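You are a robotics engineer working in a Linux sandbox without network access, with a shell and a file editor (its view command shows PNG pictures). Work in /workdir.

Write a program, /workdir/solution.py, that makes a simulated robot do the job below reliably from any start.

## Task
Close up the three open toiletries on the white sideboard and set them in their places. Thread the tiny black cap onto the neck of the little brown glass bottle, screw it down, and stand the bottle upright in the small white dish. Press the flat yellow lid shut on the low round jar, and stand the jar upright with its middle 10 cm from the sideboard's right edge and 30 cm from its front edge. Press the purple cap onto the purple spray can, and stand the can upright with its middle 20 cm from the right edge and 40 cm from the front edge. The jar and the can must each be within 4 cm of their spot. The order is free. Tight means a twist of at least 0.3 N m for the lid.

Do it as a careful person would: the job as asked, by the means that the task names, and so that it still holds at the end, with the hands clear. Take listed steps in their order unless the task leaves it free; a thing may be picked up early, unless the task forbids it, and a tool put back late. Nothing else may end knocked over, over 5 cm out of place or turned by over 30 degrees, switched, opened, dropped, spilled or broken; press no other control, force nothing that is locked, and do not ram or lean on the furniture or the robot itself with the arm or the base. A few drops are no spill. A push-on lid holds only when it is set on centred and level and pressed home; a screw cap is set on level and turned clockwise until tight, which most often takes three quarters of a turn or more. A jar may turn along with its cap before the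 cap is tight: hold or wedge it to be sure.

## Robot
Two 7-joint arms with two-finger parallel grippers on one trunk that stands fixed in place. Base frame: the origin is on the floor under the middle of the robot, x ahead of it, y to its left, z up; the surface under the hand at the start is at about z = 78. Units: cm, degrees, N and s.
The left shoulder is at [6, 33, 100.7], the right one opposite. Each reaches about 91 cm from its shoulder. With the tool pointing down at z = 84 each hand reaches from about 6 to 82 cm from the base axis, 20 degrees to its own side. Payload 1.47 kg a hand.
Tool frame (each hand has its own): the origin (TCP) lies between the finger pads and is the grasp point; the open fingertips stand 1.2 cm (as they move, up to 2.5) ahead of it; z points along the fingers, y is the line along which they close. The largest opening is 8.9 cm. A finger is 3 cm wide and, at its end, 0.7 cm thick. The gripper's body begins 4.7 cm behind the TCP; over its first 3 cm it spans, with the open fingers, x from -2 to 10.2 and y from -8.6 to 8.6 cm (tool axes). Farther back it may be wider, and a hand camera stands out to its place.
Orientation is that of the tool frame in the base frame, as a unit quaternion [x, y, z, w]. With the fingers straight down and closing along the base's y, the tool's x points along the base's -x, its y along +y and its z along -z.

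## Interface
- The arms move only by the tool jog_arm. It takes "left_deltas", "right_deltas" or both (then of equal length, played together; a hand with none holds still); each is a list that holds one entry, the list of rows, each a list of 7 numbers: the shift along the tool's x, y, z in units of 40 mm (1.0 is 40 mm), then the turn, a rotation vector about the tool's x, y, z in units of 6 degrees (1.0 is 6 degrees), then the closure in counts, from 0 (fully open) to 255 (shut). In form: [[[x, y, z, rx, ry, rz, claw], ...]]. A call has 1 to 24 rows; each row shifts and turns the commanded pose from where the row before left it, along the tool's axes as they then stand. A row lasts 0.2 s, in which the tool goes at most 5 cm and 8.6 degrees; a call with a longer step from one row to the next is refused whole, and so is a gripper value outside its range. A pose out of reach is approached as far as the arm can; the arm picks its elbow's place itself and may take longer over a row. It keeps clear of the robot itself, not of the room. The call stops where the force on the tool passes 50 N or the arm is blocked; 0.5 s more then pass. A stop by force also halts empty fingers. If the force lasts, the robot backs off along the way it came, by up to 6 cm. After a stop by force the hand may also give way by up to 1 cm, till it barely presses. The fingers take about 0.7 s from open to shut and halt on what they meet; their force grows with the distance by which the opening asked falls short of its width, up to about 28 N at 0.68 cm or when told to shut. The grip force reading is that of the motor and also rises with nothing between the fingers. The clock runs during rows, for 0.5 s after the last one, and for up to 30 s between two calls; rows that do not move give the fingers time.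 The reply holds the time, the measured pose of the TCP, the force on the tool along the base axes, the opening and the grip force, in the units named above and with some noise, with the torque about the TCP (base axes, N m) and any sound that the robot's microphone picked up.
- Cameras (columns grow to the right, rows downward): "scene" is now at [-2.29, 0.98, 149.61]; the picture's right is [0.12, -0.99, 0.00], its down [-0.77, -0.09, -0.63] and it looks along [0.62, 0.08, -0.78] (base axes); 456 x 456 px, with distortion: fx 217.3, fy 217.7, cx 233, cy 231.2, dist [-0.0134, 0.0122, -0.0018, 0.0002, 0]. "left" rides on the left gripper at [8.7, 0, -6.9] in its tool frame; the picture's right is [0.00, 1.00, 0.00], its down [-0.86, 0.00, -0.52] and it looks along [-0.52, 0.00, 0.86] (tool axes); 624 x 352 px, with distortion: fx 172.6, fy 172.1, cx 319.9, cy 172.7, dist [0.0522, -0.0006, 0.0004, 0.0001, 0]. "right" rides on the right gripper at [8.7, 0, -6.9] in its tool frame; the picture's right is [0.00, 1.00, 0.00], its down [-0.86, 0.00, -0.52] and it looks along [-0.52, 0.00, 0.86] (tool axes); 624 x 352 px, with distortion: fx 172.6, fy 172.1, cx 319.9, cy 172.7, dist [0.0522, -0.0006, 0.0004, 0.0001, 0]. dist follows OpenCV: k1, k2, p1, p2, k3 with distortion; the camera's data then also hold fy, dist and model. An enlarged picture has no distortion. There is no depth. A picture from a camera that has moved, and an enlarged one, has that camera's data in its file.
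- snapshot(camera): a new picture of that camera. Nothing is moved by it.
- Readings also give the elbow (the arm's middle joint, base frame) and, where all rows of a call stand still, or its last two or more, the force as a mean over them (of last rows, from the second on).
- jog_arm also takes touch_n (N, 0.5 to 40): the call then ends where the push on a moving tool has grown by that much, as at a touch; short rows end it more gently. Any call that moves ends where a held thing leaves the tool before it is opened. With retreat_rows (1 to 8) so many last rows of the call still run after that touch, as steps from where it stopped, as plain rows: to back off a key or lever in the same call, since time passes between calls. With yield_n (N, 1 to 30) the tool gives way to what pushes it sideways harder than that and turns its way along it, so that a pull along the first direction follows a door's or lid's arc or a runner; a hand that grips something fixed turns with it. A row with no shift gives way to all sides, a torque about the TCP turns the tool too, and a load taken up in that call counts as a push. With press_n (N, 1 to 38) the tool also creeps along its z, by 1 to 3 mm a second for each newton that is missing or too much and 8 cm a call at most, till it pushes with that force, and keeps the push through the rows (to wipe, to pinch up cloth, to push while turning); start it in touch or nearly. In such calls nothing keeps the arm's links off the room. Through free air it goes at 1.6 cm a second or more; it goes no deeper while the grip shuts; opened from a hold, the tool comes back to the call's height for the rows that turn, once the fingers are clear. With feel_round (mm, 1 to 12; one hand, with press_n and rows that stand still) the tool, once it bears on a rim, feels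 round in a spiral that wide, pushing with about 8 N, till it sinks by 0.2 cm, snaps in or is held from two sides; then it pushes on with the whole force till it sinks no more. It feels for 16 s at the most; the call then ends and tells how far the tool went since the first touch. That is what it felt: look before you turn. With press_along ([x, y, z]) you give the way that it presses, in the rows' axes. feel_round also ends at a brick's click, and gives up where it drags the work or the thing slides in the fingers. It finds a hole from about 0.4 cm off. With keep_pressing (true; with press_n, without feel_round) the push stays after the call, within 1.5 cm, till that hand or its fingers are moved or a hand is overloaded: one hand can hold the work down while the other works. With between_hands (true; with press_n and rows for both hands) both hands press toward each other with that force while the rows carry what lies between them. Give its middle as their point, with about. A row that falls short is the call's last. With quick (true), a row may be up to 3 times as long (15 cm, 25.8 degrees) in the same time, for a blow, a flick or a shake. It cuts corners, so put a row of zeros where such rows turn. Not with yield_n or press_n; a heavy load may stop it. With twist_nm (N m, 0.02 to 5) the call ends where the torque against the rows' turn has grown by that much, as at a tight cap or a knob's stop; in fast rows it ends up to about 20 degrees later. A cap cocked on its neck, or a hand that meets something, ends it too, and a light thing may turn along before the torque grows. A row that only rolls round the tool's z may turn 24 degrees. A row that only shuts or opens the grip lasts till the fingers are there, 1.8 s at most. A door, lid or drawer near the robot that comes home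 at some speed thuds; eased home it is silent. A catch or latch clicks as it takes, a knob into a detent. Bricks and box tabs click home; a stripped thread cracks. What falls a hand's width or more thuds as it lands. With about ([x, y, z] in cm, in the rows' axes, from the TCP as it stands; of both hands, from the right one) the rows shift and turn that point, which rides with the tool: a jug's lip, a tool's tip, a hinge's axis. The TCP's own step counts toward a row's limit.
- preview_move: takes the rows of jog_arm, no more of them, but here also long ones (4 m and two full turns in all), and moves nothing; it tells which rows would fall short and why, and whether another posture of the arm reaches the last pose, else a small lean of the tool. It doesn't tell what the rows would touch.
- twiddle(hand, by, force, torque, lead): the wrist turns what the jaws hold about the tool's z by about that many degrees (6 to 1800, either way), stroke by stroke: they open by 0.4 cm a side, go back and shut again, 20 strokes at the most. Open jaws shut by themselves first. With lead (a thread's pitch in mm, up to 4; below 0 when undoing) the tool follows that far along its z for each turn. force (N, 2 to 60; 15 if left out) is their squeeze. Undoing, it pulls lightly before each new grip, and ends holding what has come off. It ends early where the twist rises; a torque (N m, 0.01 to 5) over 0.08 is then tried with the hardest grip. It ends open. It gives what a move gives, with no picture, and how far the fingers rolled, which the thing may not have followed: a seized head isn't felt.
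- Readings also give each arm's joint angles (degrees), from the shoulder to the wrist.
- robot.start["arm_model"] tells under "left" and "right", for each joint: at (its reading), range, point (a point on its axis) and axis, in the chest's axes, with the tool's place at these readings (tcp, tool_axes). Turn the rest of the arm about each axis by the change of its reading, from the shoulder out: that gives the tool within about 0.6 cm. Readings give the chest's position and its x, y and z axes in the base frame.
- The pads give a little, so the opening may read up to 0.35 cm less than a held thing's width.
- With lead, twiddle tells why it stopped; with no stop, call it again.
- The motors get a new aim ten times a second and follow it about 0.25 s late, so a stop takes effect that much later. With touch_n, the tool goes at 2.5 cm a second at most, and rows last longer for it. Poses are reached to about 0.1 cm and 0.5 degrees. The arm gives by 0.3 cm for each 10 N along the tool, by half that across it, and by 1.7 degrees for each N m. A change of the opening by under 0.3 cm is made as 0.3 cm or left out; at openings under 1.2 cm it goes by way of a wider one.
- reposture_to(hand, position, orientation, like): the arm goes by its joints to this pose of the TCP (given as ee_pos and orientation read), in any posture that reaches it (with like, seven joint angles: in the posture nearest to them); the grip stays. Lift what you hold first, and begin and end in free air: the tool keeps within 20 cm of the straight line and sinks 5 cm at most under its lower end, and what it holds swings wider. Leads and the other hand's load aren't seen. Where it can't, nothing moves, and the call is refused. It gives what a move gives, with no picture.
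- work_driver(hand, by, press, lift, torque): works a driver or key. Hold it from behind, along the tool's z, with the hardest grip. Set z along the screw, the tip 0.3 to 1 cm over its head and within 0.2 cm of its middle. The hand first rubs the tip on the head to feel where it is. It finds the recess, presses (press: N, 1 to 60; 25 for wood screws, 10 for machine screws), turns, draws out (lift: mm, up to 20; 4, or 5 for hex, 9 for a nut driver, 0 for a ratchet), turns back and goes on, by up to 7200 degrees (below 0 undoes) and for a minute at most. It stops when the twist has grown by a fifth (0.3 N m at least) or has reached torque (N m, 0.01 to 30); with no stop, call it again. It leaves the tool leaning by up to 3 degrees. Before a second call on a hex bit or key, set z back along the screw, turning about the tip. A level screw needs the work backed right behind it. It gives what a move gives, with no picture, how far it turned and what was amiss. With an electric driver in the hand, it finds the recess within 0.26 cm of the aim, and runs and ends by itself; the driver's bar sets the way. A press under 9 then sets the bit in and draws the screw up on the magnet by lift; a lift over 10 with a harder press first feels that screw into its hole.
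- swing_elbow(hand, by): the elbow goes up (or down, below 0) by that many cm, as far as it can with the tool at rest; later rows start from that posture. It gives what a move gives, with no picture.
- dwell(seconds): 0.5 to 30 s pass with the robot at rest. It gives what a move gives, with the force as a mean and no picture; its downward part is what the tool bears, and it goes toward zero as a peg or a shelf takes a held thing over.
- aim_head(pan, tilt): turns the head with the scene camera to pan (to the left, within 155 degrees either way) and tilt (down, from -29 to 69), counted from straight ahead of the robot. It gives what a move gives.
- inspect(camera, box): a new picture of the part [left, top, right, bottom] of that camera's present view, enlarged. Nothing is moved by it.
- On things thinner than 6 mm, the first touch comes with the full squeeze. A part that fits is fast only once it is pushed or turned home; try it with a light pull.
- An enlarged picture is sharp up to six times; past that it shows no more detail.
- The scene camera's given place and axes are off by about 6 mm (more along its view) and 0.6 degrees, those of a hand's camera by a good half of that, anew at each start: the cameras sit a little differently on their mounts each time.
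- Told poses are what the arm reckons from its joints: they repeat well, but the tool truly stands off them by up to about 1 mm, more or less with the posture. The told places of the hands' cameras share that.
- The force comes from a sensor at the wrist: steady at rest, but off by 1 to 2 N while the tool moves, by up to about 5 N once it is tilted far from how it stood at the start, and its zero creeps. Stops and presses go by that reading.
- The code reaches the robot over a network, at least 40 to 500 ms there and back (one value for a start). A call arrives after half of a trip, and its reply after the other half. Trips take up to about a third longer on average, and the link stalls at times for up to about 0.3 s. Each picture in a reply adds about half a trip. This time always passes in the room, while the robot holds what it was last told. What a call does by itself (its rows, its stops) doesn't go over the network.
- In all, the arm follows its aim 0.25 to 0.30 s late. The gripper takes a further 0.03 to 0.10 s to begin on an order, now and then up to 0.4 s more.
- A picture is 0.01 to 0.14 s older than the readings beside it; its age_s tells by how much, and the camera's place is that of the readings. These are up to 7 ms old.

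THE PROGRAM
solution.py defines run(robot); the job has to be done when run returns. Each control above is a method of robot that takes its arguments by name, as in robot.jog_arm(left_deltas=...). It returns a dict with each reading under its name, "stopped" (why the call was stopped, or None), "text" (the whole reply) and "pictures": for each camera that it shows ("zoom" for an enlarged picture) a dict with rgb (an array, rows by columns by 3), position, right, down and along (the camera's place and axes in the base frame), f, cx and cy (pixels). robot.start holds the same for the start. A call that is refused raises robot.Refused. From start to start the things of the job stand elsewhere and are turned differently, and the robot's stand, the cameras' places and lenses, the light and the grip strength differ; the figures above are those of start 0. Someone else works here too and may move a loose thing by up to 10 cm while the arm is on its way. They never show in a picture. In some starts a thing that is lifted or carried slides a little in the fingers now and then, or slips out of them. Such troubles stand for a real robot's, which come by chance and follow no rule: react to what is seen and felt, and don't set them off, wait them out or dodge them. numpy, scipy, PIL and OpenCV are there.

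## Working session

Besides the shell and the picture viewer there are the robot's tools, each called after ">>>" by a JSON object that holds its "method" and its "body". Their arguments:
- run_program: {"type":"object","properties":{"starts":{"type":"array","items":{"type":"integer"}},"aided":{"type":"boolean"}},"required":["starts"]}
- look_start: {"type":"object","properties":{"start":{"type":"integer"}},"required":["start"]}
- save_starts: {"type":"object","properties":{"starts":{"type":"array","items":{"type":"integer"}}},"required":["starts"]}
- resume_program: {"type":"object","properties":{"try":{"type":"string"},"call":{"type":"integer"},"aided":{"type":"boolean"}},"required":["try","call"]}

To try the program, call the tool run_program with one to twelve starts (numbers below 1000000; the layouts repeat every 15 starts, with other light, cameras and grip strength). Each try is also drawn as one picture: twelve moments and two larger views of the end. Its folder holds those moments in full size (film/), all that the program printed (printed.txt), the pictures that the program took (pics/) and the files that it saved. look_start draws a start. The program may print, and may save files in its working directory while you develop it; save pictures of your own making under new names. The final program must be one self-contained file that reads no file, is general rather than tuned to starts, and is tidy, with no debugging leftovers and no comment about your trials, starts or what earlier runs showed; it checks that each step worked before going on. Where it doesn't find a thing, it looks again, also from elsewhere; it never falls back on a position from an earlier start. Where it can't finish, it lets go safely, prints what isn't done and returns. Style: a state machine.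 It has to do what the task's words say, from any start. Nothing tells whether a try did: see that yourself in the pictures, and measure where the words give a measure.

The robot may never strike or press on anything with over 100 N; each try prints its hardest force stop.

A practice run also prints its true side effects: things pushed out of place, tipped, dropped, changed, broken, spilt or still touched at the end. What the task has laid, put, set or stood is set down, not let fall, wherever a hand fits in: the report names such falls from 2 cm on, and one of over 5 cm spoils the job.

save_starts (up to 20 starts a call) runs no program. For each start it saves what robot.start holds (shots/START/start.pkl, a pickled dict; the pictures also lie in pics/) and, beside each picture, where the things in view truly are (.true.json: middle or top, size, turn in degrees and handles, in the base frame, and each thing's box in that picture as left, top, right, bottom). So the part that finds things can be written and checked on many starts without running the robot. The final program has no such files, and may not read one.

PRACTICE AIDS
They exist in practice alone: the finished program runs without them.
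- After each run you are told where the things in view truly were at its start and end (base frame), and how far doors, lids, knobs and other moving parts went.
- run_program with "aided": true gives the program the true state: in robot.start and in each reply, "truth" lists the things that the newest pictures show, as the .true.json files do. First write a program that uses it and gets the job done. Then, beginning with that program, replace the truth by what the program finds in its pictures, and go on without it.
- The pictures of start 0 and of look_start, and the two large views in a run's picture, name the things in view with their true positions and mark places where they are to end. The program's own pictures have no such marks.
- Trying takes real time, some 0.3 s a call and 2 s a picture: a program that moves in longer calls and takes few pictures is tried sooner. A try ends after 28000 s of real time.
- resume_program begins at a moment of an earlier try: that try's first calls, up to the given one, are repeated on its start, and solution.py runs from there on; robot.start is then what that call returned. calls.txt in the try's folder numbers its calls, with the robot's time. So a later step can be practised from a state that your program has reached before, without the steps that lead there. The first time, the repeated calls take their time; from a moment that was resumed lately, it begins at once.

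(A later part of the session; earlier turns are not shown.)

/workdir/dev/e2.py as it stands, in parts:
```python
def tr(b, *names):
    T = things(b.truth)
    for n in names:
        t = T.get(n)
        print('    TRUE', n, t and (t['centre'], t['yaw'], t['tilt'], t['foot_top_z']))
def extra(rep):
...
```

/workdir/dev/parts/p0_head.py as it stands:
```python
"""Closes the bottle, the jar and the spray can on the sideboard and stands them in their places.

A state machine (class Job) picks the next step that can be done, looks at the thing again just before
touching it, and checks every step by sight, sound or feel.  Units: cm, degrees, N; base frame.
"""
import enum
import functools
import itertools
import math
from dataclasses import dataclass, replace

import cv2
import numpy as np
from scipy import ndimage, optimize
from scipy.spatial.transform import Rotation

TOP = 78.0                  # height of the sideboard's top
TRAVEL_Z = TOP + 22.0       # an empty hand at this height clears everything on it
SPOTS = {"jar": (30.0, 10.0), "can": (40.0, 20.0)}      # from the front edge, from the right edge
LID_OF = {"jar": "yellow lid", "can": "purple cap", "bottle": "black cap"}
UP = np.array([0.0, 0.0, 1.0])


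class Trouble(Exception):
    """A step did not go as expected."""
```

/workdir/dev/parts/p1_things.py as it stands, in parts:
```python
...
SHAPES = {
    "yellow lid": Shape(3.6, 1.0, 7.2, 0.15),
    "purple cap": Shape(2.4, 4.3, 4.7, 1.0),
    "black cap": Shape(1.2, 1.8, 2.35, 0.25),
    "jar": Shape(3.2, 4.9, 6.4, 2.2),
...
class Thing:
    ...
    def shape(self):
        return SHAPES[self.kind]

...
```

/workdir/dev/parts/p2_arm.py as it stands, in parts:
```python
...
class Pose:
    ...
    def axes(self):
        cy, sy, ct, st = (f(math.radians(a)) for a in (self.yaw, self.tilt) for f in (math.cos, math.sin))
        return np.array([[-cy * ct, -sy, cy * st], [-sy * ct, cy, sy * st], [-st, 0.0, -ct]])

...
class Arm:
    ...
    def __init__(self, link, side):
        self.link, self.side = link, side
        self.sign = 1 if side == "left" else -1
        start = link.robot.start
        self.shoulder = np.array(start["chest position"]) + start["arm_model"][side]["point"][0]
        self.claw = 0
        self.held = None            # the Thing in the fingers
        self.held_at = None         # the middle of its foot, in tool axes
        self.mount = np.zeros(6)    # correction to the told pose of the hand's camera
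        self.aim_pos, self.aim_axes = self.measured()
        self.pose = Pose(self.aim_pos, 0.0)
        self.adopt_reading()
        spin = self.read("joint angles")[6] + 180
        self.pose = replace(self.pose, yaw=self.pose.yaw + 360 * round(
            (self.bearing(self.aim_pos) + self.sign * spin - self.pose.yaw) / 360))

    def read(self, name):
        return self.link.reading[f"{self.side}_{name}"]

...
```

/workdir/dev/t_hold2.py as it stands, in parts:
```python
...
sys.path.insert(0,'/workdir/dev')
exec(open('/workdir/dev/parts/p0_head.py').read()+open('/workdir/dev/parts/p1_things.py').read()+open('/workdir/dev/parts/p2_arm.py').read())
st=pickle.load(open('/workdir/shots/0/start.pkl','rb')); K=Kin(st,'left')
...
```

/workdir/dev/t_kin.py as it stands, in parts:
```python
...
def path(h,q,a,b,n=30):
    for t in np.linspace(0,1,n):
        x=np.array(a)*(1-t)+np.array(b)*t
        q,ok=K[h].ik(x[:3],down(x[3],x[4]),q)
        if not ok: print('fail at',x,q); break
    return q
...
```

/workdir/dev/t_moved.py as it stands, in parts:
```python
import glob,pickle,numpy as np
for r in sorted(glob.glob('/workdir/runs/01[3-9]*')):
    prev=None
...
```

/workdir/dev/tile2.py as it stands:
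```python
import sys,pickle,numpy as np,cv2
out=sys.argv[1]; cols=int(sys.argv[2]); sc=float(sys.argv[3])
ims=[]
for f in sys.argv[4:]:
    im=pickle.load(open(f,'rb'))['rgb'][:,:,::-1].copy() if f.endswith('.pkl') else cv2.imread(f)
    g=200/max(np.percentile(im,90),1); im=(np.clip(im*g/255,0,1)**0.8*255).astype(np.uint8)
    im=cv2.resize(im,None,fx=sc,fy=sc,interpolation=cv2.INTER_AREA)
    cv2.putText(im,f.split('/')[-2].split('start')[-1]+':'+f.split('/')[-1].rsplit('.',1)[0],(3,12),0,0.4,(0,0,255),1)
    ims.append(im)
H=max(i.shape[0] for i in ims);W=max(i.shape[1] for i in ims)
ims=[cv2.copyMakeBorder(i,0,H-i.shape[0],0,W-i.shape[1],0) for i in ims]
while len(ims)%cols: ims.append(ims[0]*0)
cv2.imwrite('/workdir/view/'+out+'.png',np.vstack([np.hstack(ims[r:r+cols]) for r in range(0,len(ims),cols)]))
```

View /workdir/view/a.png

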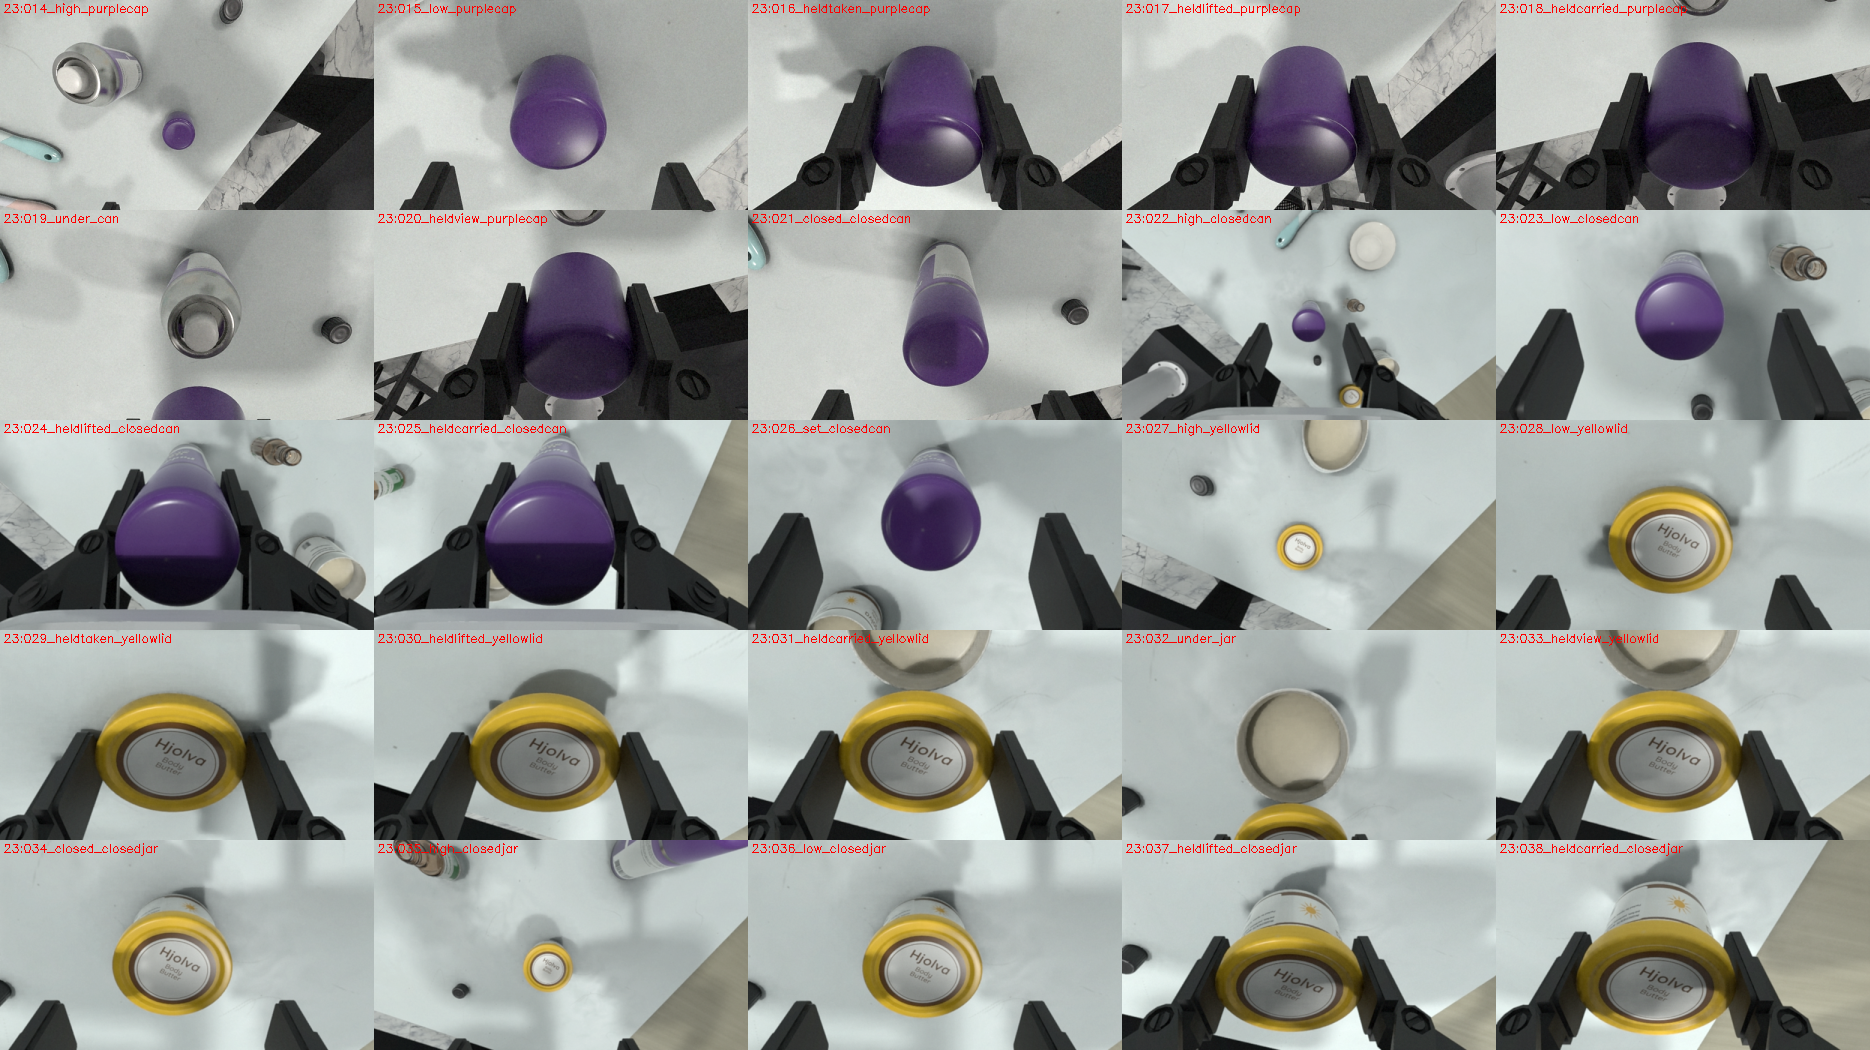

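View /workdir/view/b.png

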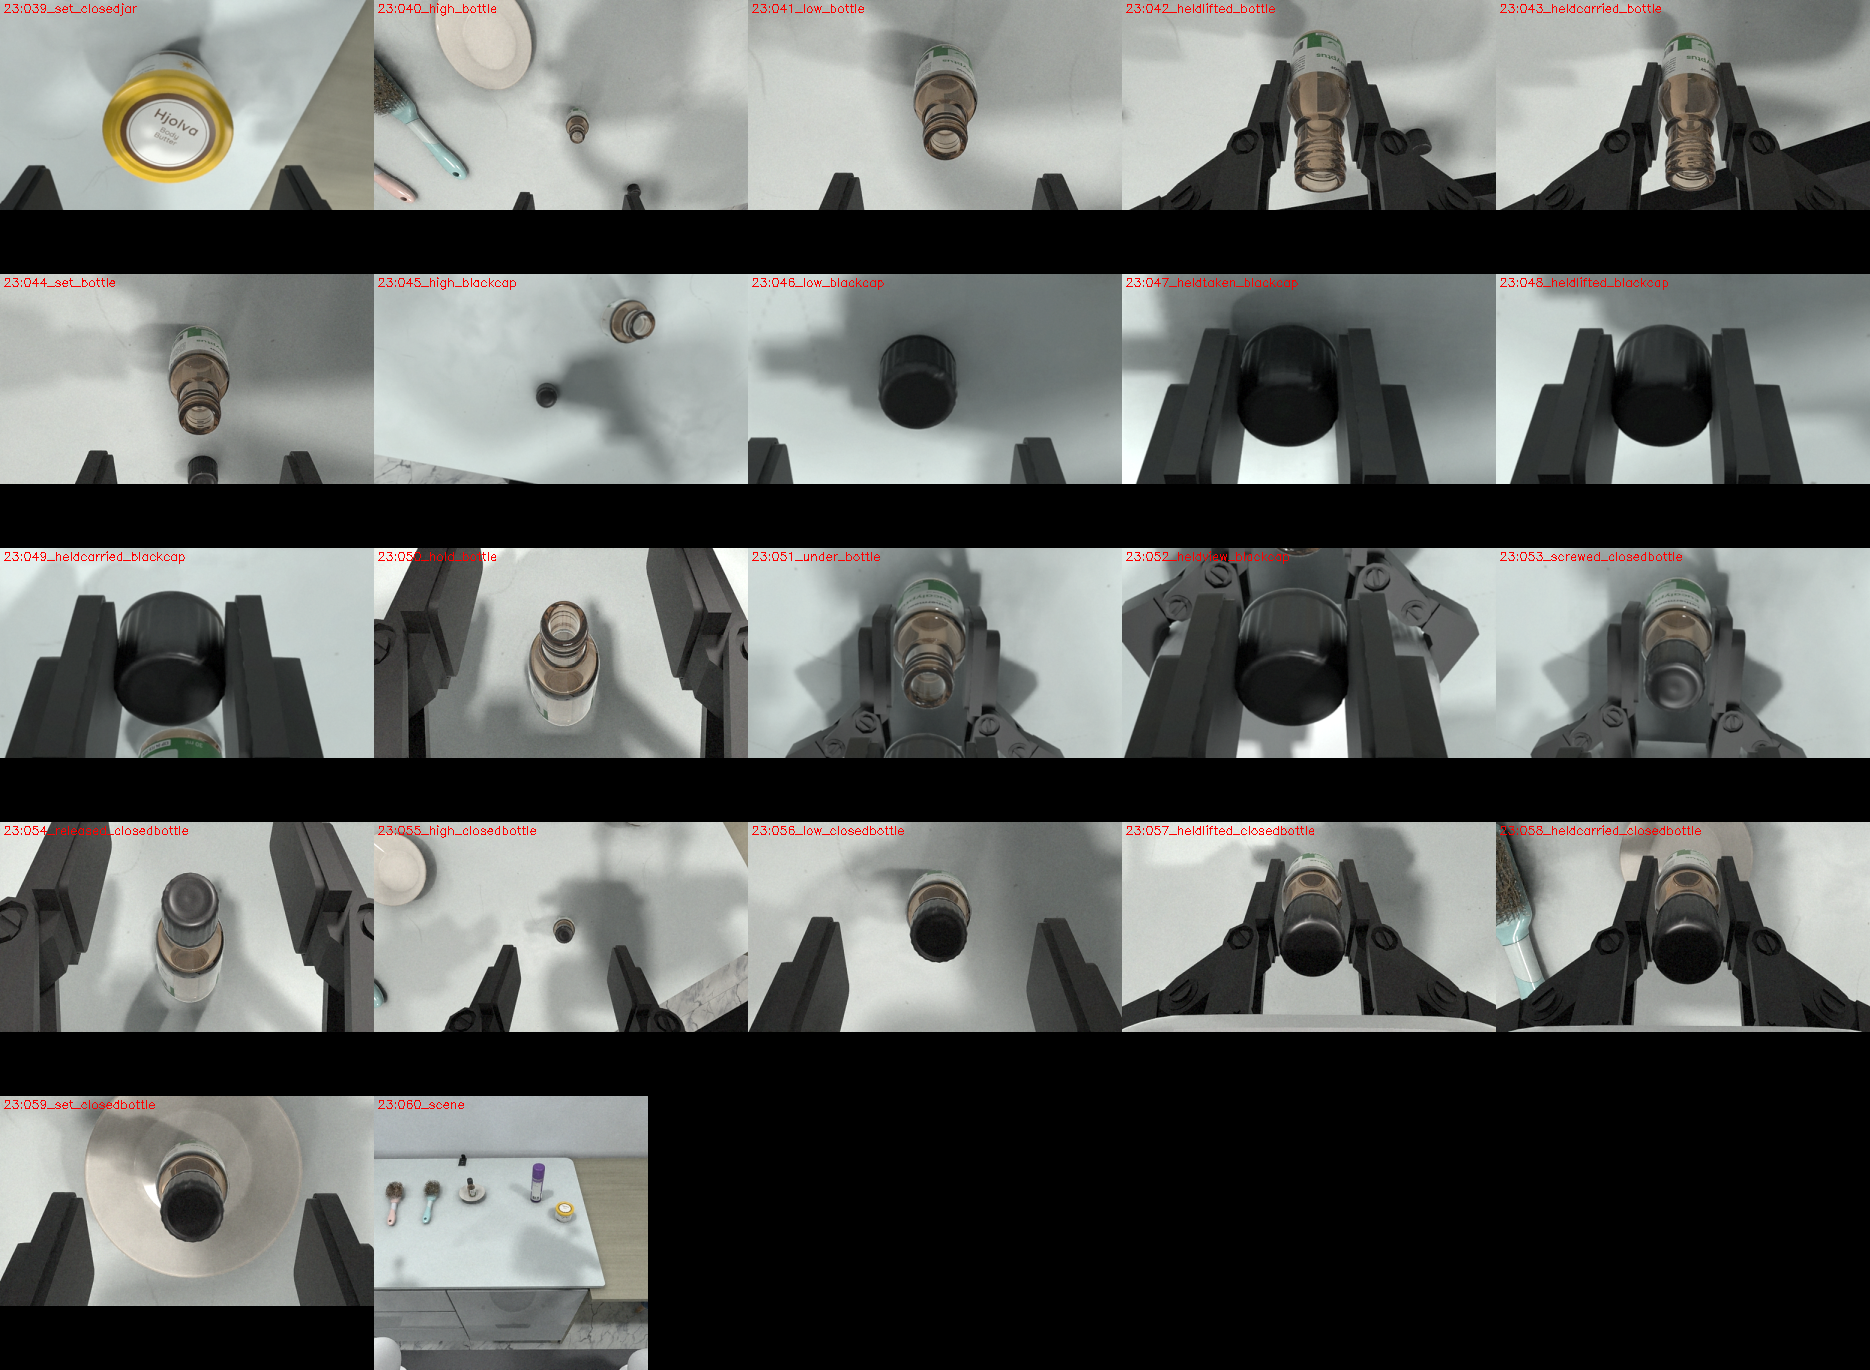

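```bash
cd /workdir && python dev/tile2.py a 4 1.0 runs/014_start{4,5,7}/001_scene.pkl runs/015_start{0,9,10,12,13}/001_scene.pkl runs/015_start{16,17,18}/001_scene.pkl runs/016_start659/001_scene.pkl
```

```text
(no output)
```

View /workdir/view/a.png

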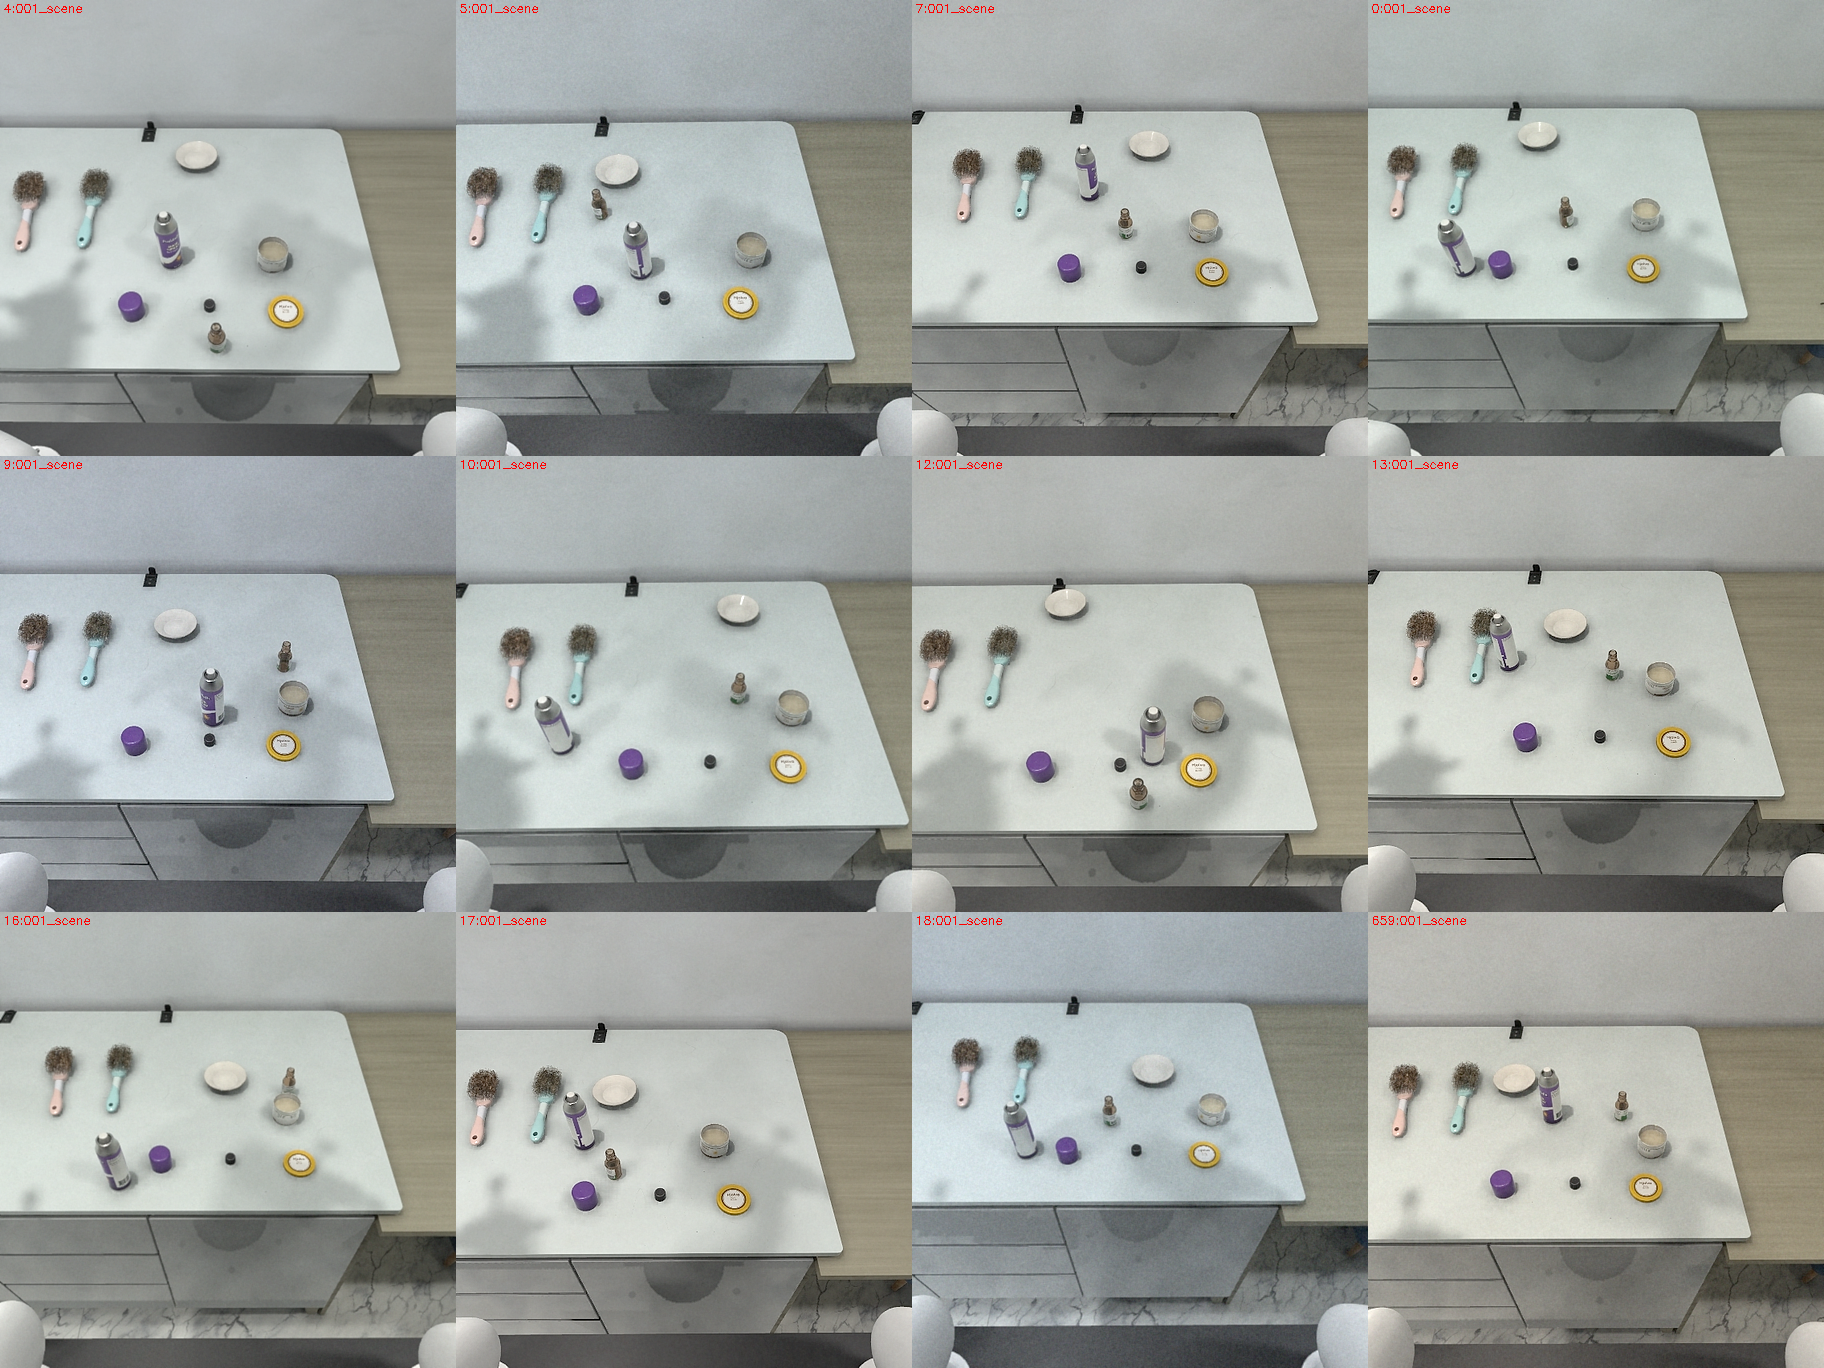

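```bash
cd /workdir && cat > dev/parts/p3a_vision.py <<'EOF'
# ---------------------------------------------------------------------------------------------- vision

@dataclass(frozen=True)
class Look:
    """How a round thing looks: its profile (radius, height) from the foot up, and circles drawn on it.

    Each edge names the cue in which it shows and the usual step of that cue from outside to inside;
    a step of either sign is written with the cue "any"."""
    profile: tuple              # (radius, height, cue, step); the cue holds from this corner to the next
    rings: tuple = ()           # (radius, height, cue, step)

    def raised(self, by):
        return Look(*(tuple((r, z + by, *edge) for r, z, *edge in part) for part in (self.profile, self.rings)))

    def under(self, lid):
        """This thing with the lid on it."""
        seat = lid.profile[0][1]
        return Look(tuple(corner for corner in self.profile if corner[1] < seat) + lid.profile,
                    tuple(ring for ring in self.rings if ring[1] < seat) + lid.rings)

    def edges(self, eye):
        """Points, outward normals, cues and steps of the edges seen from the eye (own axes, foot at 0)."""
        radii, heights = np.array([corner[:2] for corner in self.profile]).T
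        away, bearing = max(math.hypot(*eye[:2]), 1e-6), math.atan2(eye[1], eye[0])
        corners = np.array([(0.0, heights[0]), *zip(radii, heights), (0.0, heights[-1])])
        slopes = np.diff(corners, axis=0)
        rows = []

        def circle(radius):
            count = int(12 + 10 * radius)
            return (np.arange(count) + 0.5) * 2 * np.pi / count

        def facing(i, angles):
            return slopes[i, 1] * (away * np.cos(angles) - corners[i, 0]) > slopes[i, 0] * (eye[2] - corners[i, 1])

        for radius, z, *edge in self.rings:
            rows += [(radius, z, a, 0.0, 0.0, 1.0, *edge) for a in circle(radius)]
        for i, (radius, z, *edge) in enumerate(self.profile):
            angles = circle(radius)
            rows += [(radius, z, a, 0.0, 0.0, -1.0, *edge) for a in angles[facing(i, angles) != facing(i + 1, angles)]]
            dr, dz = slopes[i + 1]
            grazing = (radius + dr / dz * (eye[2] - z)) / away if dz > 0.3 else 2.0
            if abs(grazing) < 1:
                count = math.ceil(dz * away / np.linalg.norm(eye) / 0.5)
                rows += [(radius + s * dr, z + s * dz, side * math.acos(grazing), dr, dz, -1.0, *edge)
                         for s in (np.arange(count) + 0.5) / count for side in (-1, 1)]
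        r, z, angle, dr, dz, drawn, cues, steps = (np.array(column) for column in zip(*rows))
        radial = np.stack([np.cos(angle + bearing), np.sin(angle + bearing), 0 * angle], 1)
        points = r[:, None] * radial + z[:, None] * UP
        tangents = np.where(dz[:, None] > 0, dr[:, None] * radial + dz[:, None] * UP, np.cross(UP, radial))
        sight = eye - points
        sight /= np.linalg.norm(sight, axis=1, keepdims=True)
        normals = np.cross(tangents, sight)
        inside = np.where(drawn > 0, z, np.clip(z, heights[0] + 0.4, heights[-1] - 0.4))[:, None] * UP
        normals *= (np.sign(np.sum(normals * (points - inside), 1)) / np.linalg.norm(normals, axis=1))[:, None]
        ray = points[:, None] + np.arange(0.25, 18.0, 0.25)[:, None] * sight[:, None]
        solid = np.interp(ray[..., 2], heights, radii, left=0, right=0) - 0.08
        seen = ~np.any(np.hypot(ray[..., 0], ray[..., 1]) < solid, axis=1) & (cues != "")
        return points[seen], normals[seen], cues[seen], steps[seen]


class Picture:
    """An undistorted picture with its camera, as cues that do not depend on the light."""

    def __init__(self, rgb, eye, axes, focal, centre, white):
        self.eye, self.axes, self.focal, self.centre = eye, axes, focal, centre
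        red, green, blue = np.moveaxis(rgb / white, 2, 0).astype(np.float32)
        level = (red + green + blue) / 3 + 0.1
        self.cues = {"bright": np.log(level), "warm": (red - blue) / level,
                     "purple": ((red + blue) / 2 - green) / level}
        self.cues["any"] = self.cues["bright"]
        self.hidden = np.zeros(rgb.shape[:2], np.float32)
        self.slopes = {}

    def project(self, points):
        local = (points - self.eye) @ self.axes.T
        return self.centre + self.focal * local[..., :2] / np.maximum(local[..., 2:], 0.5)

    @staticmethod
    def sample(image, pixels, outside=0.0):
        return cv2.remap(image, pixels.astype(np.float32), None, cv2.INTER_LINEAR, borderValue=outside)

    def slope(self, cue, blur):
        """The cue's gradient, scaled so that it gives the height of a sharp step."""
        if (cue, blur) not in self.slopes:
            soft = cv2.GaussianBlur(self.cues[cue], (0, 0), blur)
            self.slopes[cue, blur] = np.dstack(np.gradient(soft)[::-1]) * np.float32(2.5 * math.hypot(blur, 0.8))
        return self.slopes[cue, blur]

    def match(self, look, feet, grain, turn=np.eye(3)):
        """For each of some points close together, how well a thing standing there fits (0 to 1)."""
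        middle = feet.mean(0)
        points, normals, cues, steps = look.edges((self.eye - middle) @ turn)
        points, normals = points @ turn.T, normals @ turn.T
        ends = self.project(middle + points + 0.01 * np.array([normals, np.cross(normals, self.eye - middle - points)]))
        across, along = ends - self.project(middle + points)
        blur = 2 ** (round(2 * math.log2(max(60 * grain * np.median(np.linalg.norm(across, axis=1)), 0.8))) / 2)
        along /= np.linalg.norm(along, axis=1, keepdims=True)
        inward = along[:, ::-1] * [1, -1]
        inward *= -np.sign(np.sum(inward * across, 1, keepdims=True))
        pixels = self.project(feet[:, None] + points)
        shown = 1 - self.sample(self.hidden, pixels, 1.0)
        fit = np.zeros(shown.shape)
        for cue in set(cues):
            own = cues == cue
            slope = self.sample(self.slope(cue, blur), pixels[:, own])
            rise, skew = np.sum(slope * inward[own], 2), np.sum(slope * along[own], 2)
            rise = np.abs(rise) if cue == "any" else rise * np.sign(steps[own])
            rise = np.maximum(rise - np.abs(skew), 0)
            fit[:, own] = rise / (rise + np.abs(steps[own]) / 2)
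        return np.sum(fit * shown, 1) / np.maximum(shown.sum(1), 0.7 * len(points))

    def refine(self, look, foot, reach, ways=np.eye(3)[:2], turn=np.eye(3), finest=0.02):
        """(fit, foot) of the best fit within reach of the foot, shifting it along the given ways."""
        grain, count = min(reach / 3, 0.3), max(3, math.ceil(reach / 0.3))
        while True:
            grid = np.array(list(itertools.product(range(-count, count + 1), repeat=len(ways))))
            feet = foot + grain * grid @ ways
            fits = self.match(look, feet, max(grain, 0.05), turn)
            foot = feet[np.argmax(fits)]
            if grain <= finest:
                return float(fits.max()), foot
            grain, count = grain / 2, 3


EOF
cat > dev/looks0.py <<'EOF'
LOOKS = {
    "yellow lid": Look(((3.6, 0.0, "warm", 1.0), (3.6, 0.8, "warm", 1.0), (3.45, 0.95, "warm", 1.0)),
                       ((2.75, 0.95, "bright", -0.6), (2.35, 0.95, "bright", 1.0))),
}
EOF
cat > dev/vlib.py <<'EOF'
import glob,pickle,os,sys,time
P='/workdir/dev/parts/'
exec(''.join(open(P+n).read() for n in ('p0_head.py','p1_things.py','p2_arm.py','p3a_vision.py')))
if os.path.exists(P+'p3b_looks.py'): exec(open(P+'p3b_looks.py').read())
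else: exec(open('/workdir/dev/looks0.py').read())
def runs(pat='01[3-9]*'): return [r for r in sorted(glob.glob('/workdir/runs/'+pat)) if glob.glob(r+'/*calright*')]
def load(f): return pickle.load(open(f,'rb'))
_w={}
def white_of(rgb):
    px=rgb.reshape(-1,3)[::7].astype(float); l=px.mean(1)
    lo,hi=np.percentile(l,[50,90]); return np.median(px[(l>=lo)&(l<=hi)],0)
def white(run,cam):
    if (run,cam) not in _w:
        f=sorted(glob.glob(run+('/*scene.pkl' if cam=='scene' else f'/*cal{cam}*')))[0]
        _w[run,cam]=white_of(load(f)['rgb'])
    return _w[run,cam]
def corrected(d,m):
    A=np.array([d['right'],d['down'],d['along']],float); U,_,V=np.linalg.svd(A); A=U@V
    return np.array(d['position'],float)+m[:3]@A, Rotation.from_rotvec(np.radians(m[3:6])).as_matrix()@A
def pic(f,m=np.zeros(6)):
    d=load(f); eye,A=corrected(d,m)
    p=Picture(d['rgb'],eye,A,d['f'],np.array([d['cx'],d['cy']]),white(os.path.dirname(f),d['cam'])); p.d=d
    return p
HT={'yellow lid':0.95,'purple cap':4.3,'black cap':1.8,'jar':4.9,'can':15.4,'bottle':8.0,'dish':2.4}
def true_foot(d,name):
    t=d['truth'][name]; c=np.array(t['centre'],float); c[2]=t['foot_top_z'][0]; return c
def draw(p,look,foot,turn=np.eye(3),im=None,col=(0,0,255),sc=1):
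    if im is None:
        im=p.d['rgb'][:,:,::-1].astype(float); im=(np.clip(im*200/np.percentile(im,90)/255,0,1)**0.8*255).astype(np.uint8).copy()
        im=cv2.resize(im,None,fx=sc,fy=sc,interpolation=cv2.INTER_CUBIC)
    pts,n,c,s=look.edges((p.eye-foot)@turn)
    for u,v in (p.project(foot+pts@turn.T)+0.5)*sc-0.5:
        if abs(u)<1e4 and abs(v)<1e4: cv2.circle(im,(int(u*16),int(v*16)),12,col,-1,cv2.LINE_AA,4)
    return im
def montage(name,ims,cols):
    H=max(i.shape[0] for i in ims);W=max(i.shape[1] for i in ims)
    ims=[cv2.copyMakeBorder(i,0,H-i.shape[0],0,W-i.shape[1],0) for i in ims]
    while len(ims)%cols: ims.append(ims[0]*0)
    cv2.imwrite(f'/workdir/view/{name}.png',np.vstack([np.hstack(ims[r:r+cols]) for r in range(0,len(ims),cols)]))
def crop(im,p,look,foot,size=380,pad=0.12,sc=1):
    uv=p.project(foot+look.edges(p.eye-foot)[0])*sc; c=(uv.min(0)+uv.max(0))/2; h=(uv.max(0)-uv.min(0)).max()*(0.5+pad)
    s=size/(2*h); return cv2.warpAffine(im,np.array([[s,0,size/2-s*c[0]],[0,s,size/2-s*c[1]]]),(size,size),flags=cv2.INTER_AREA)
EOF
cat > dev/t_cal.py <<'EOF'
exec(open('/workdir/dev/vlib.py').read())
L=LOOKS['yellow lid']; RING=Look(L.profile[:1]*0+tuple((r,z,'',0) for r,z,*_ in L.profile),L.rings)
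out={}; ims=[]
for run in runs():
  for cam in ('left','right'):
    obs=[]
    for f in sorted(glob.glob(run+f'/*cal{cam}*')):
        p=pic(f); tf=true_foot(p.d,'yellow lid'); tf[2]=78
        ray=(tf+0.95*UP-p.eye); ray/=np.linalg.norm(ray)
        s,foot=p.refine(RING,tf,1.2)
        s,foot=p.refine(RING,foot,0.3,np.array([[1,0,0],[0,1,0],ray*6]),finest=0.005)
        obs.append((p.d,p.axes@(foot+0.95*UP-p.eye),s))
        if len(ims)<6: ims.append(crop(draw(p,L,foot,sc=2),p,L,foot,500,sc=2))
    def res(x):
        r=[]
        for d,loc,s in obs:
            eye,A=corrected(d,x[:6]); q=A@(np.array([*x[6:8],78.95])-eye)
            r+=list((q[:2]/q[2]-loc[:2]/loc[2])*q[2]/0.03)
        return np.r_[r,x[:6]/0.4]
    x=optimize.least_squares(res,np.r_[np.zeros(6),tf[:2]]).x
    ratio=[np.linalg.norm(np.array([*x[6:8],78.95])-corrected(d,x[:6])[0])/np.linalg.norm(loc) for d,loc,s in obs]
    out[run,cam]=x[:6]
    print(run[-8:],cam[0],x[:6].round(2),'err',(x[6:]-tf[:2]).round(2),'rms %.3f'%(0.03*np.sqrt(np.mean(res(x)[:-6]**2))),np.round(ratio,3),'%.2f'%min(o[2] for o in obs))
pickle.dump(out,open('/workdir/dev/mounts.pkl','wb')); montage('a',ims,3)
EOF
time python dev/t_cal.py | awk 'NR%3==0'
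```

```text
3_start1 l [0.06 0.08 0.09 0.09 0.07 0.05] err [0.17 0.04] rms 0.009 [0.928 0.93  0.928 0.923 0.922 0.923] 0.48
3_start2 r [-0.02 -0.45  0.37  0.1   0.04 -0.01] err [-0.04 -0.  ] rms 0.023 [0.932 0.933 0.934 0.935 0.933 0.932] 0.35
4_start0 l [ 0.32 -0.3   0.18  0.06 -0.24 -0.08] err [ 0.17 -0.06] rms 0.019 [0.94  0.937 0.938 0.944 0.942 0.948] 0.42
4_start4 r [ 0.12  0.1  -0.25 -0.28  0.12  0.07] err [-0.06 -0.02] rms 0.049 [0.931 0.933 1.028 0.929 0.932 0.927] 0.20
4_start6 l [-0.2   0.39  0.01  0.1   0.03 -0.01] err [-0.08  0.07] rms 0.010 [0.933 0.933 0.933 0.932 0.932 0.933] 0.44
4_start7 r [ 0.25  0.04 -0.17 -0.13 -0.41 -0.2 ] err [-0.05  0.01] rms 0.011 [0.93  0.93  0.933 0.93  0.928 0.927] 0.35
5_start0 l [ 0.3  -0.3   0.18  0.03 -0.28 -0.13] err [ 0.18 -0.04] rms 0.035 [0.941 0.94  0.937 0.939 0.945 0.94 ] 0.41
_start10 r [-0.02  0.21  0.21  0.08 -0.05 -0.02] err [ 0.03 -0.06] rms 0.052 [0.93  0.931 1.024 0.925 0.926 0.926] 0.24
_start12 l [ 0.35 -0.07 -0.03 -0.04 -0.17 -0.04] err [-0.07  0.02] rms 0.015 [0.914 0.914 0.914] 0.53
_start13 r [ 0.31  0.08  0.09 -0.05  0.06  0.12] err [-0.03 -0.06] rms 0.051 [0.923 0.924 1.005 0.913 0.913 0.913] 0.24
_start16 l [0.06 0.03 0.03 0.02 0.02 0.02] err [-0.13 -0.07] rms 0.019 [0.931 0.931 0.931 0.929 0.926 0.925] 0.42
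_start17 r [-0.03 -0.07  0.    0.    0.08  0.05] err [-0.05 -0.03] rms 0.012 [0.93  0.93  0.931 0.928 0.926 0.925] 0.36
_start23 l [-0.06  0.06  0.09  0.1   0.16  0.09] err [ 0.1  -0.01] rms 0.014 [0.94  0.939 0.939 0.948 0.948 0.947] 0.48
_start30 r [ 0.31  0.02  0.3   0.28 -0.28 -0.12] err [0.03 0.05] rms 0.009 [0.931 0.932 0.933 0.931 0.929 0.929] 0.36
start104 l [ 0.19 -0.19 -0.05 -0.14  0.11  0.1 ] err [ 0.03 -0.13] rms 0.016 [0.928 0.928 0.927 0.921 0.921 0.923] 0.41
start215 r [ 0.19  0.34 -0.46 -0.92 -0.24 -0.09] err [ 0.01 -0.01] rms 0.068 [0.91  0.911 1.067 0.886 0.969 0.888] 0.26
start326 l [-0.04 -0.13  0.   -0.01  0.2   0.12] err [-0.05 -0.04] rms 0.012 [0.936 0.934 0.933 0.937 0.938 0.939] 0.52
start437 r [ 0.1   0.29 -0.72 -0.56 -0.17 -0.09] err [0.01 0.07] rms 0.013 [0.924 0.923 1.085 0.916 0.913 0.913] 0.33
start659 l [ 0.11  0.4  -0.46 -0.39 -0.18 -0.12] err [ 0.03 -0.13] rms 0.046 [0.928 1.026 0.928 0.923 0.92  0.921] 0.28
start760 r [-0.28  0.44 -0.37 -0.23  0.08 -0.01] err [-0.01  0.04] rms 0.016 [0.919 0.92  1.08  0.906 0.904 0.904] 0.35
real	0m25.842s
user	0m25.014s
sys	0m0.846s
```

View /workdir/view/a.png

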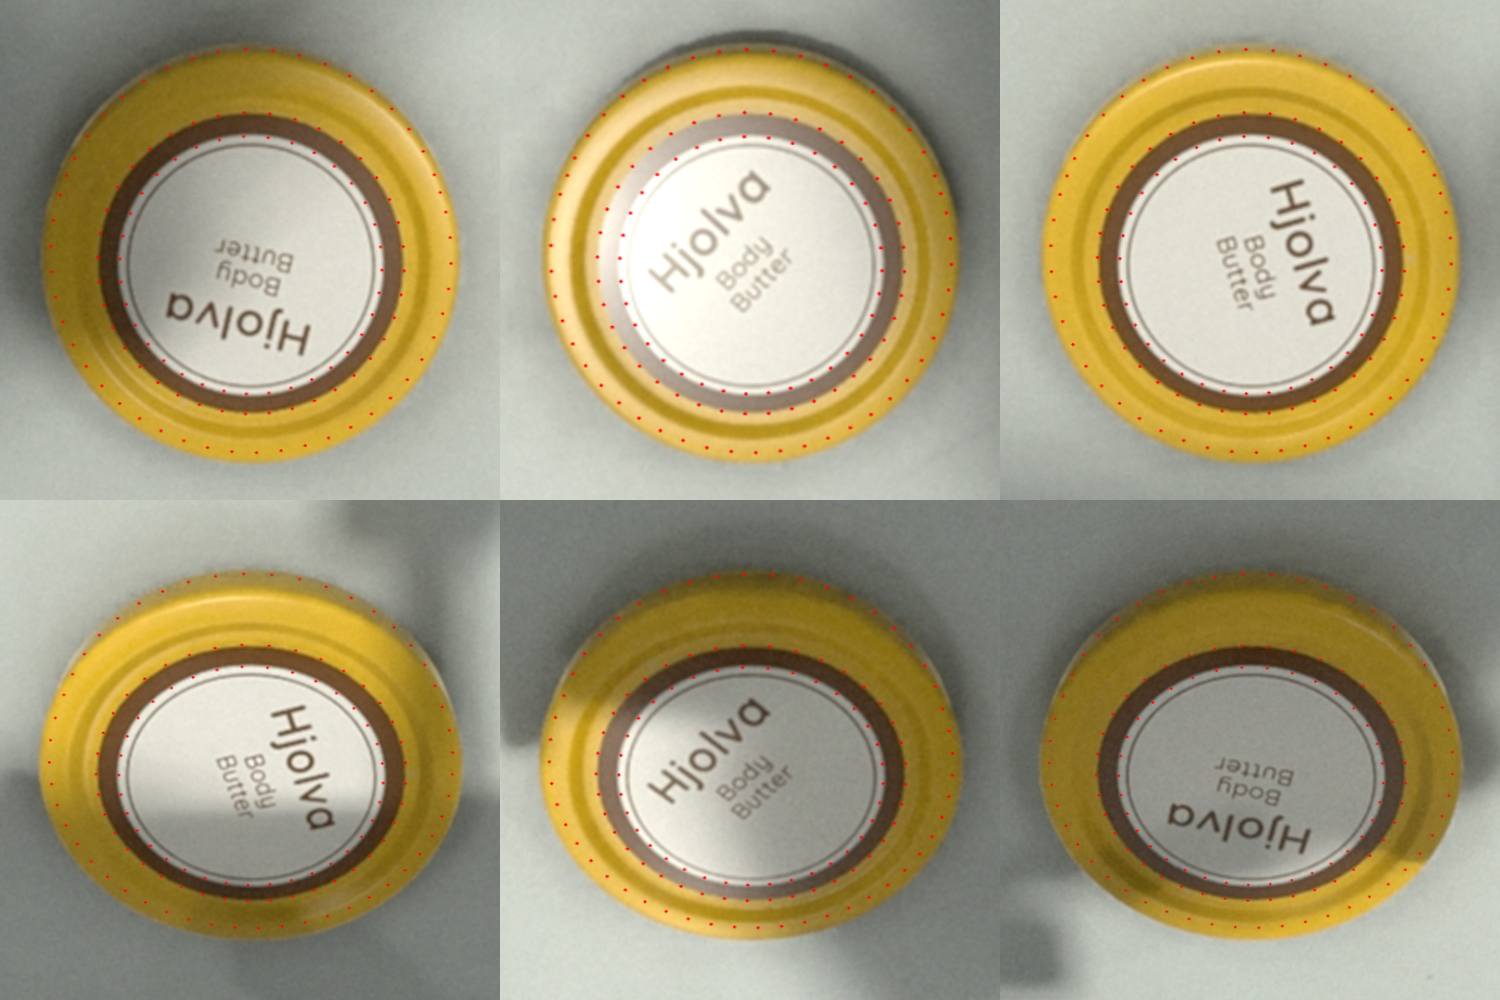

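```bash
cd /workdir && cat > dev/looks0.py <<'EOF'
LOOKS = {
    "yellow lid": Look(((3.6, 0.0, "warm", 0.6), (3.6, 0.75, "warm", 0.8), (3.45, 0.95, "warm", 0.8)),
                       ((2.56, 0.9, "bright", -0.5), (2.22, 0.9, "bright", 0.8))),
    "purple cap": Look(((2.4, 0.0, "purple", 0.3), (2.35, 3.9, "purple", 0.3), (2.1, 4.3, "purple", 0.3))),
    "black cap": Look(((1.2, 0.0, "bright", -0.8), (1.2, 1.65, "bright", -0.8), (1.05, 1.8, "bright", -0.8))),
    "jar": Look(((3.1, 0.0, "any", 0.15), (3.2, 4.9, "any", 0.15)), ((3.2, 4.9, "any", 0.1), (3.0, 4.9, "any", 0.1), (3.0, 3.9, "warm", 0.1))),
    "can": Look(((2.4, 0.0, "any", 0.2), (2.4, 12.3, "any", 0.2), (1.4, 13.9, "any", 0.2), (1.4, 14.3, "", 0.2), (0.7, 14.31, "any", 0.2), (0.7, 15.4, "any", 0.2)), ((1.4, 14.2, "any", 0.3),)),
    "bottle": Look(((1.6, 0.0, "any", 0.2), (1.6, 5.3, "warm", 0.2), (0.9, 6.3, "warm", 0.2), (0.9, 8.0, "warm", 0.2)), ((0.9, 8.0, "any", 0.3), (0.6, 8.0, "any", 0.3))),
    "dish": Look(((3.0, 0.0, "any", 0.1), (5.5, 2.3, "warm", 0.1), (5.5, 2.4, "warm", 0.1))),
}
EOF
python - <<'EOF'
s=open('/workdir/dev/t_cal.py').read()
s=s.replace("0.95","0.9").replace("78.95","78.9")
s=s.replace("r+=list((q[:2]/q[2]-loc[:2]/loc[2])*q[2]/0.03)","r+=list((q[:2]/q[2]-loc[:2]/loc[2])*q[2]/0.03)+[(q[2]-loc[2])/(0.004*q[2])]")
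open('/workdir/dev/t_cal.py','w').write(s)
EOF
python dev/t_cal.py | awk 'NR%3==0'
cat > dev/t_over.py <<'EOF'
exec(open('/workdir/dev/vlib.py').read())
M=pickle.load(open('/workdir/dev/mounts.pkl','rb'))
ims=[]
for spec in sys.argv[2:]:
    run,pat,name=spec.split(':'); run=glob.glob('/workdir/runs/'+run)[0]
    f=sorted(glob.glob(run+'/*'+pat+'.pkl'))[0]; p=pic(f,M[run,load(f)['cam']]); tf=true_foot(p.d,name.replace('closed ',''))
    s,foot=p.refine(LOOKS[name],tf,0.15); print(spec,round(s,2),(foot-tf).round(2))
    ims.append(crop(draw(p,LOOKS[name],foot,sc=2),p,LOOKS[name],foot,460,sc=2,pad=0.06))
montage('a',ims,int(sys.argv[1]))
EOF
python dev/t_over.py 4 016_start23:under_can:can 015_start9:under_can:can 015_start0:low_can:can 016_start23:low_purplecap:"purple cap" 016_start23:under_jar:jar 015_start9:under_jar:jar 016_start23:low_blackcap:"black cap" 016_start23:set_closedbottle:dish 016_start23:low_bottle:bottle 016_start23:hold_bottle:bottle 016_start23:under_bottle:bottle 016_start23:heldlifted_bottle:bottle
```

```text
3_start1 l [ 0.05 -0.01 -0.1   0.32  0.06  0.05] err [0.17 0.04] rms 0.009 [0.999 0.999 0.999 1.    0.999 1.001] 0.54
3_start2 r [-0.02 -0.5   0.35  0.16  0.03 -0.01] err [-0.04 -0.  ] rms 0.020 [0.998 0.999 0.999 1.002 1.    0.999] 0.40
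4_start0 l [ 0.32 -0.27  0.34 -0.09 -0.23 -0.08] err [ 0.17 -0.06] rms 0.019 [1.001 0.997 0.998 1.    0.998 1.004] 0.48
4_start4 r [ 0.08 -0.04 -0.33  0.12 -0.05 -0.02] err [-0.03 -0.05] rms 0.015 [0.998 1.    1.    0.998 1.002 1.   ] 0.38
4_start6 l [-0.2   0.34 -0.04  0.19  0.04 -0.01] err [-0.09  0.07] rms 0.010 [1.    0.998 0.998 1.    1.    1.001] 0.51
4_start7 r [ 0.25 -0.02 -0.28  0.   -0.41 -0.21] err [-0.05  0.01] rms 0.013 [0.998 0.997 0.998 1.004 1.    0.999] 0.42
5_start0 l [ 0.3  -0.3   0.31 -0.06 -0.27 -0.12] err [ 0.18 -0.05] rms 0.030 [1.003 1.    0.998 0.998 1.003 0.999] 0.48
_start10 r [-0.08  0.08  0.08  0.46 -0.26 -0.16] err [ 0.06 -0.1 ] rms 0.013 [0.998 0.999 0.998 0.998 1.    1.002] 0.39
_start12 l [ 0.36  0.07 -0.68 -0.05 -0.17 -0.04] err [-0.08  0.02] rms 0.012 [0.999 0.999 1.   ] 0.60
_start13 r [ 0.27 -0.07 -0.27  0.35 -0.15 -0.04] err [ 0.01 -0.06] rms 0.016 [0.999 0.999 1.    1.    1.    1.   ] 0.38
_start16 l [ 0.06 -0.05 -0.09  0.19  0.02  0.03] err [-0.13 -0.07] rms 0.016 [0.999 0.999 1.    1.002 0.999 0.999] 0.49
_start17 r [-0.04 -0.15 -0.12  0.16  0.07  0.04] err [-0.05 -0.04] rms 0.012 [0.999 0.997 0.999 1.001 1.001 1.   ] 0.42
_start23 l [-0.06  0.09  0.3  -0.1   0.16  0.09] err [ 0.1  -0.01] rms 0.013 [0.999 0.998 0.997 1.001 1.002 1.001] 0.54
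_start30 r [ 0.31 -0.03  0.25  0.39 -0.28 -0.12] err [0.03 0.05] rms 0.009 [0.998 1.    0.999 1.001 1.001 1.   ] 0.42
start104 l [ 0.19 -0.3  -0.27  0.14  0.12  0.11] err [ 0.02 -0.13] rms 0.016 [0.999 0.997 0.998 1.    0.999 1.003] 0.49
start215 r [ 0.39  0.19 -1.11 -0.44  0.15  0.22] err [-0.02  0.05] rms 0.172 [0.992 0.994 1.1   0.99  0.989 0.989] 0.27
start326 l [-0.04 -0.14  0.06 -0.05  0.2   0.13] err [-0.06 -0.04] rms 0.012 [0.999 0.997 0.998 1.    1.001 1.002] 0.59
start437 r [ 0.16  0.19 -0.9  -0.4   0.02  0.03] err [-0.02  0.08] rms 0.168 [0.992 0.994 1.098 0.992 0.989 0.987] 0.28
start659 l [ 0.17  0.26 -0.68  0.01  0.05  0.07] err [ 0.01 -0.17] rms 0.020 [0.998 0.997 1.    1.003 0.999 1.   ] 0.50
start760 r [-0.3   0.24 -0.87  0.35  0.05 -0.03] err [-0.01  0.03] rms 0.013 [0.997 0.998 0.998 1.001 1.    1.   ] 0.40
016_start23:under_can:can 0.51 [-0.06  0.05  0.  ]
015_start9:under_can:can 0.55 [0.02 0.2  0.  ]
015_start0:low_can:can 0.41 [ 0.06 -0.05  0.  ]
016_start23:low_purplecap:purple cap 0.42 [0.07 0.03 0.  ]
016_start23:under_jar:jar 0.62 [ 0.06 -0.01  0.  ]
015_start9:under_jar:jar 0.64 [-0.11 -0.06  0.  ]
016_start23:low_blackcap:black cap 0.42 [-0.02  0.03  0.  ]
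016_start23:set_closedbottle:dish 0.62 [0.01 0.   0.  ]
016_start23:low_bottle:bottle 0.54 [ 0.06 -0.05  0.  ]
016_start23:hold_bottle:bottle 0.56 [0.01 0.14 0.  ]
016_start23:under_bottle:bottle 0.42 [0.09 0.02 0.  ]
016_start23:heldlifted_bottle:bottle 0.51 [-0.25  0.09  0.  ]
```

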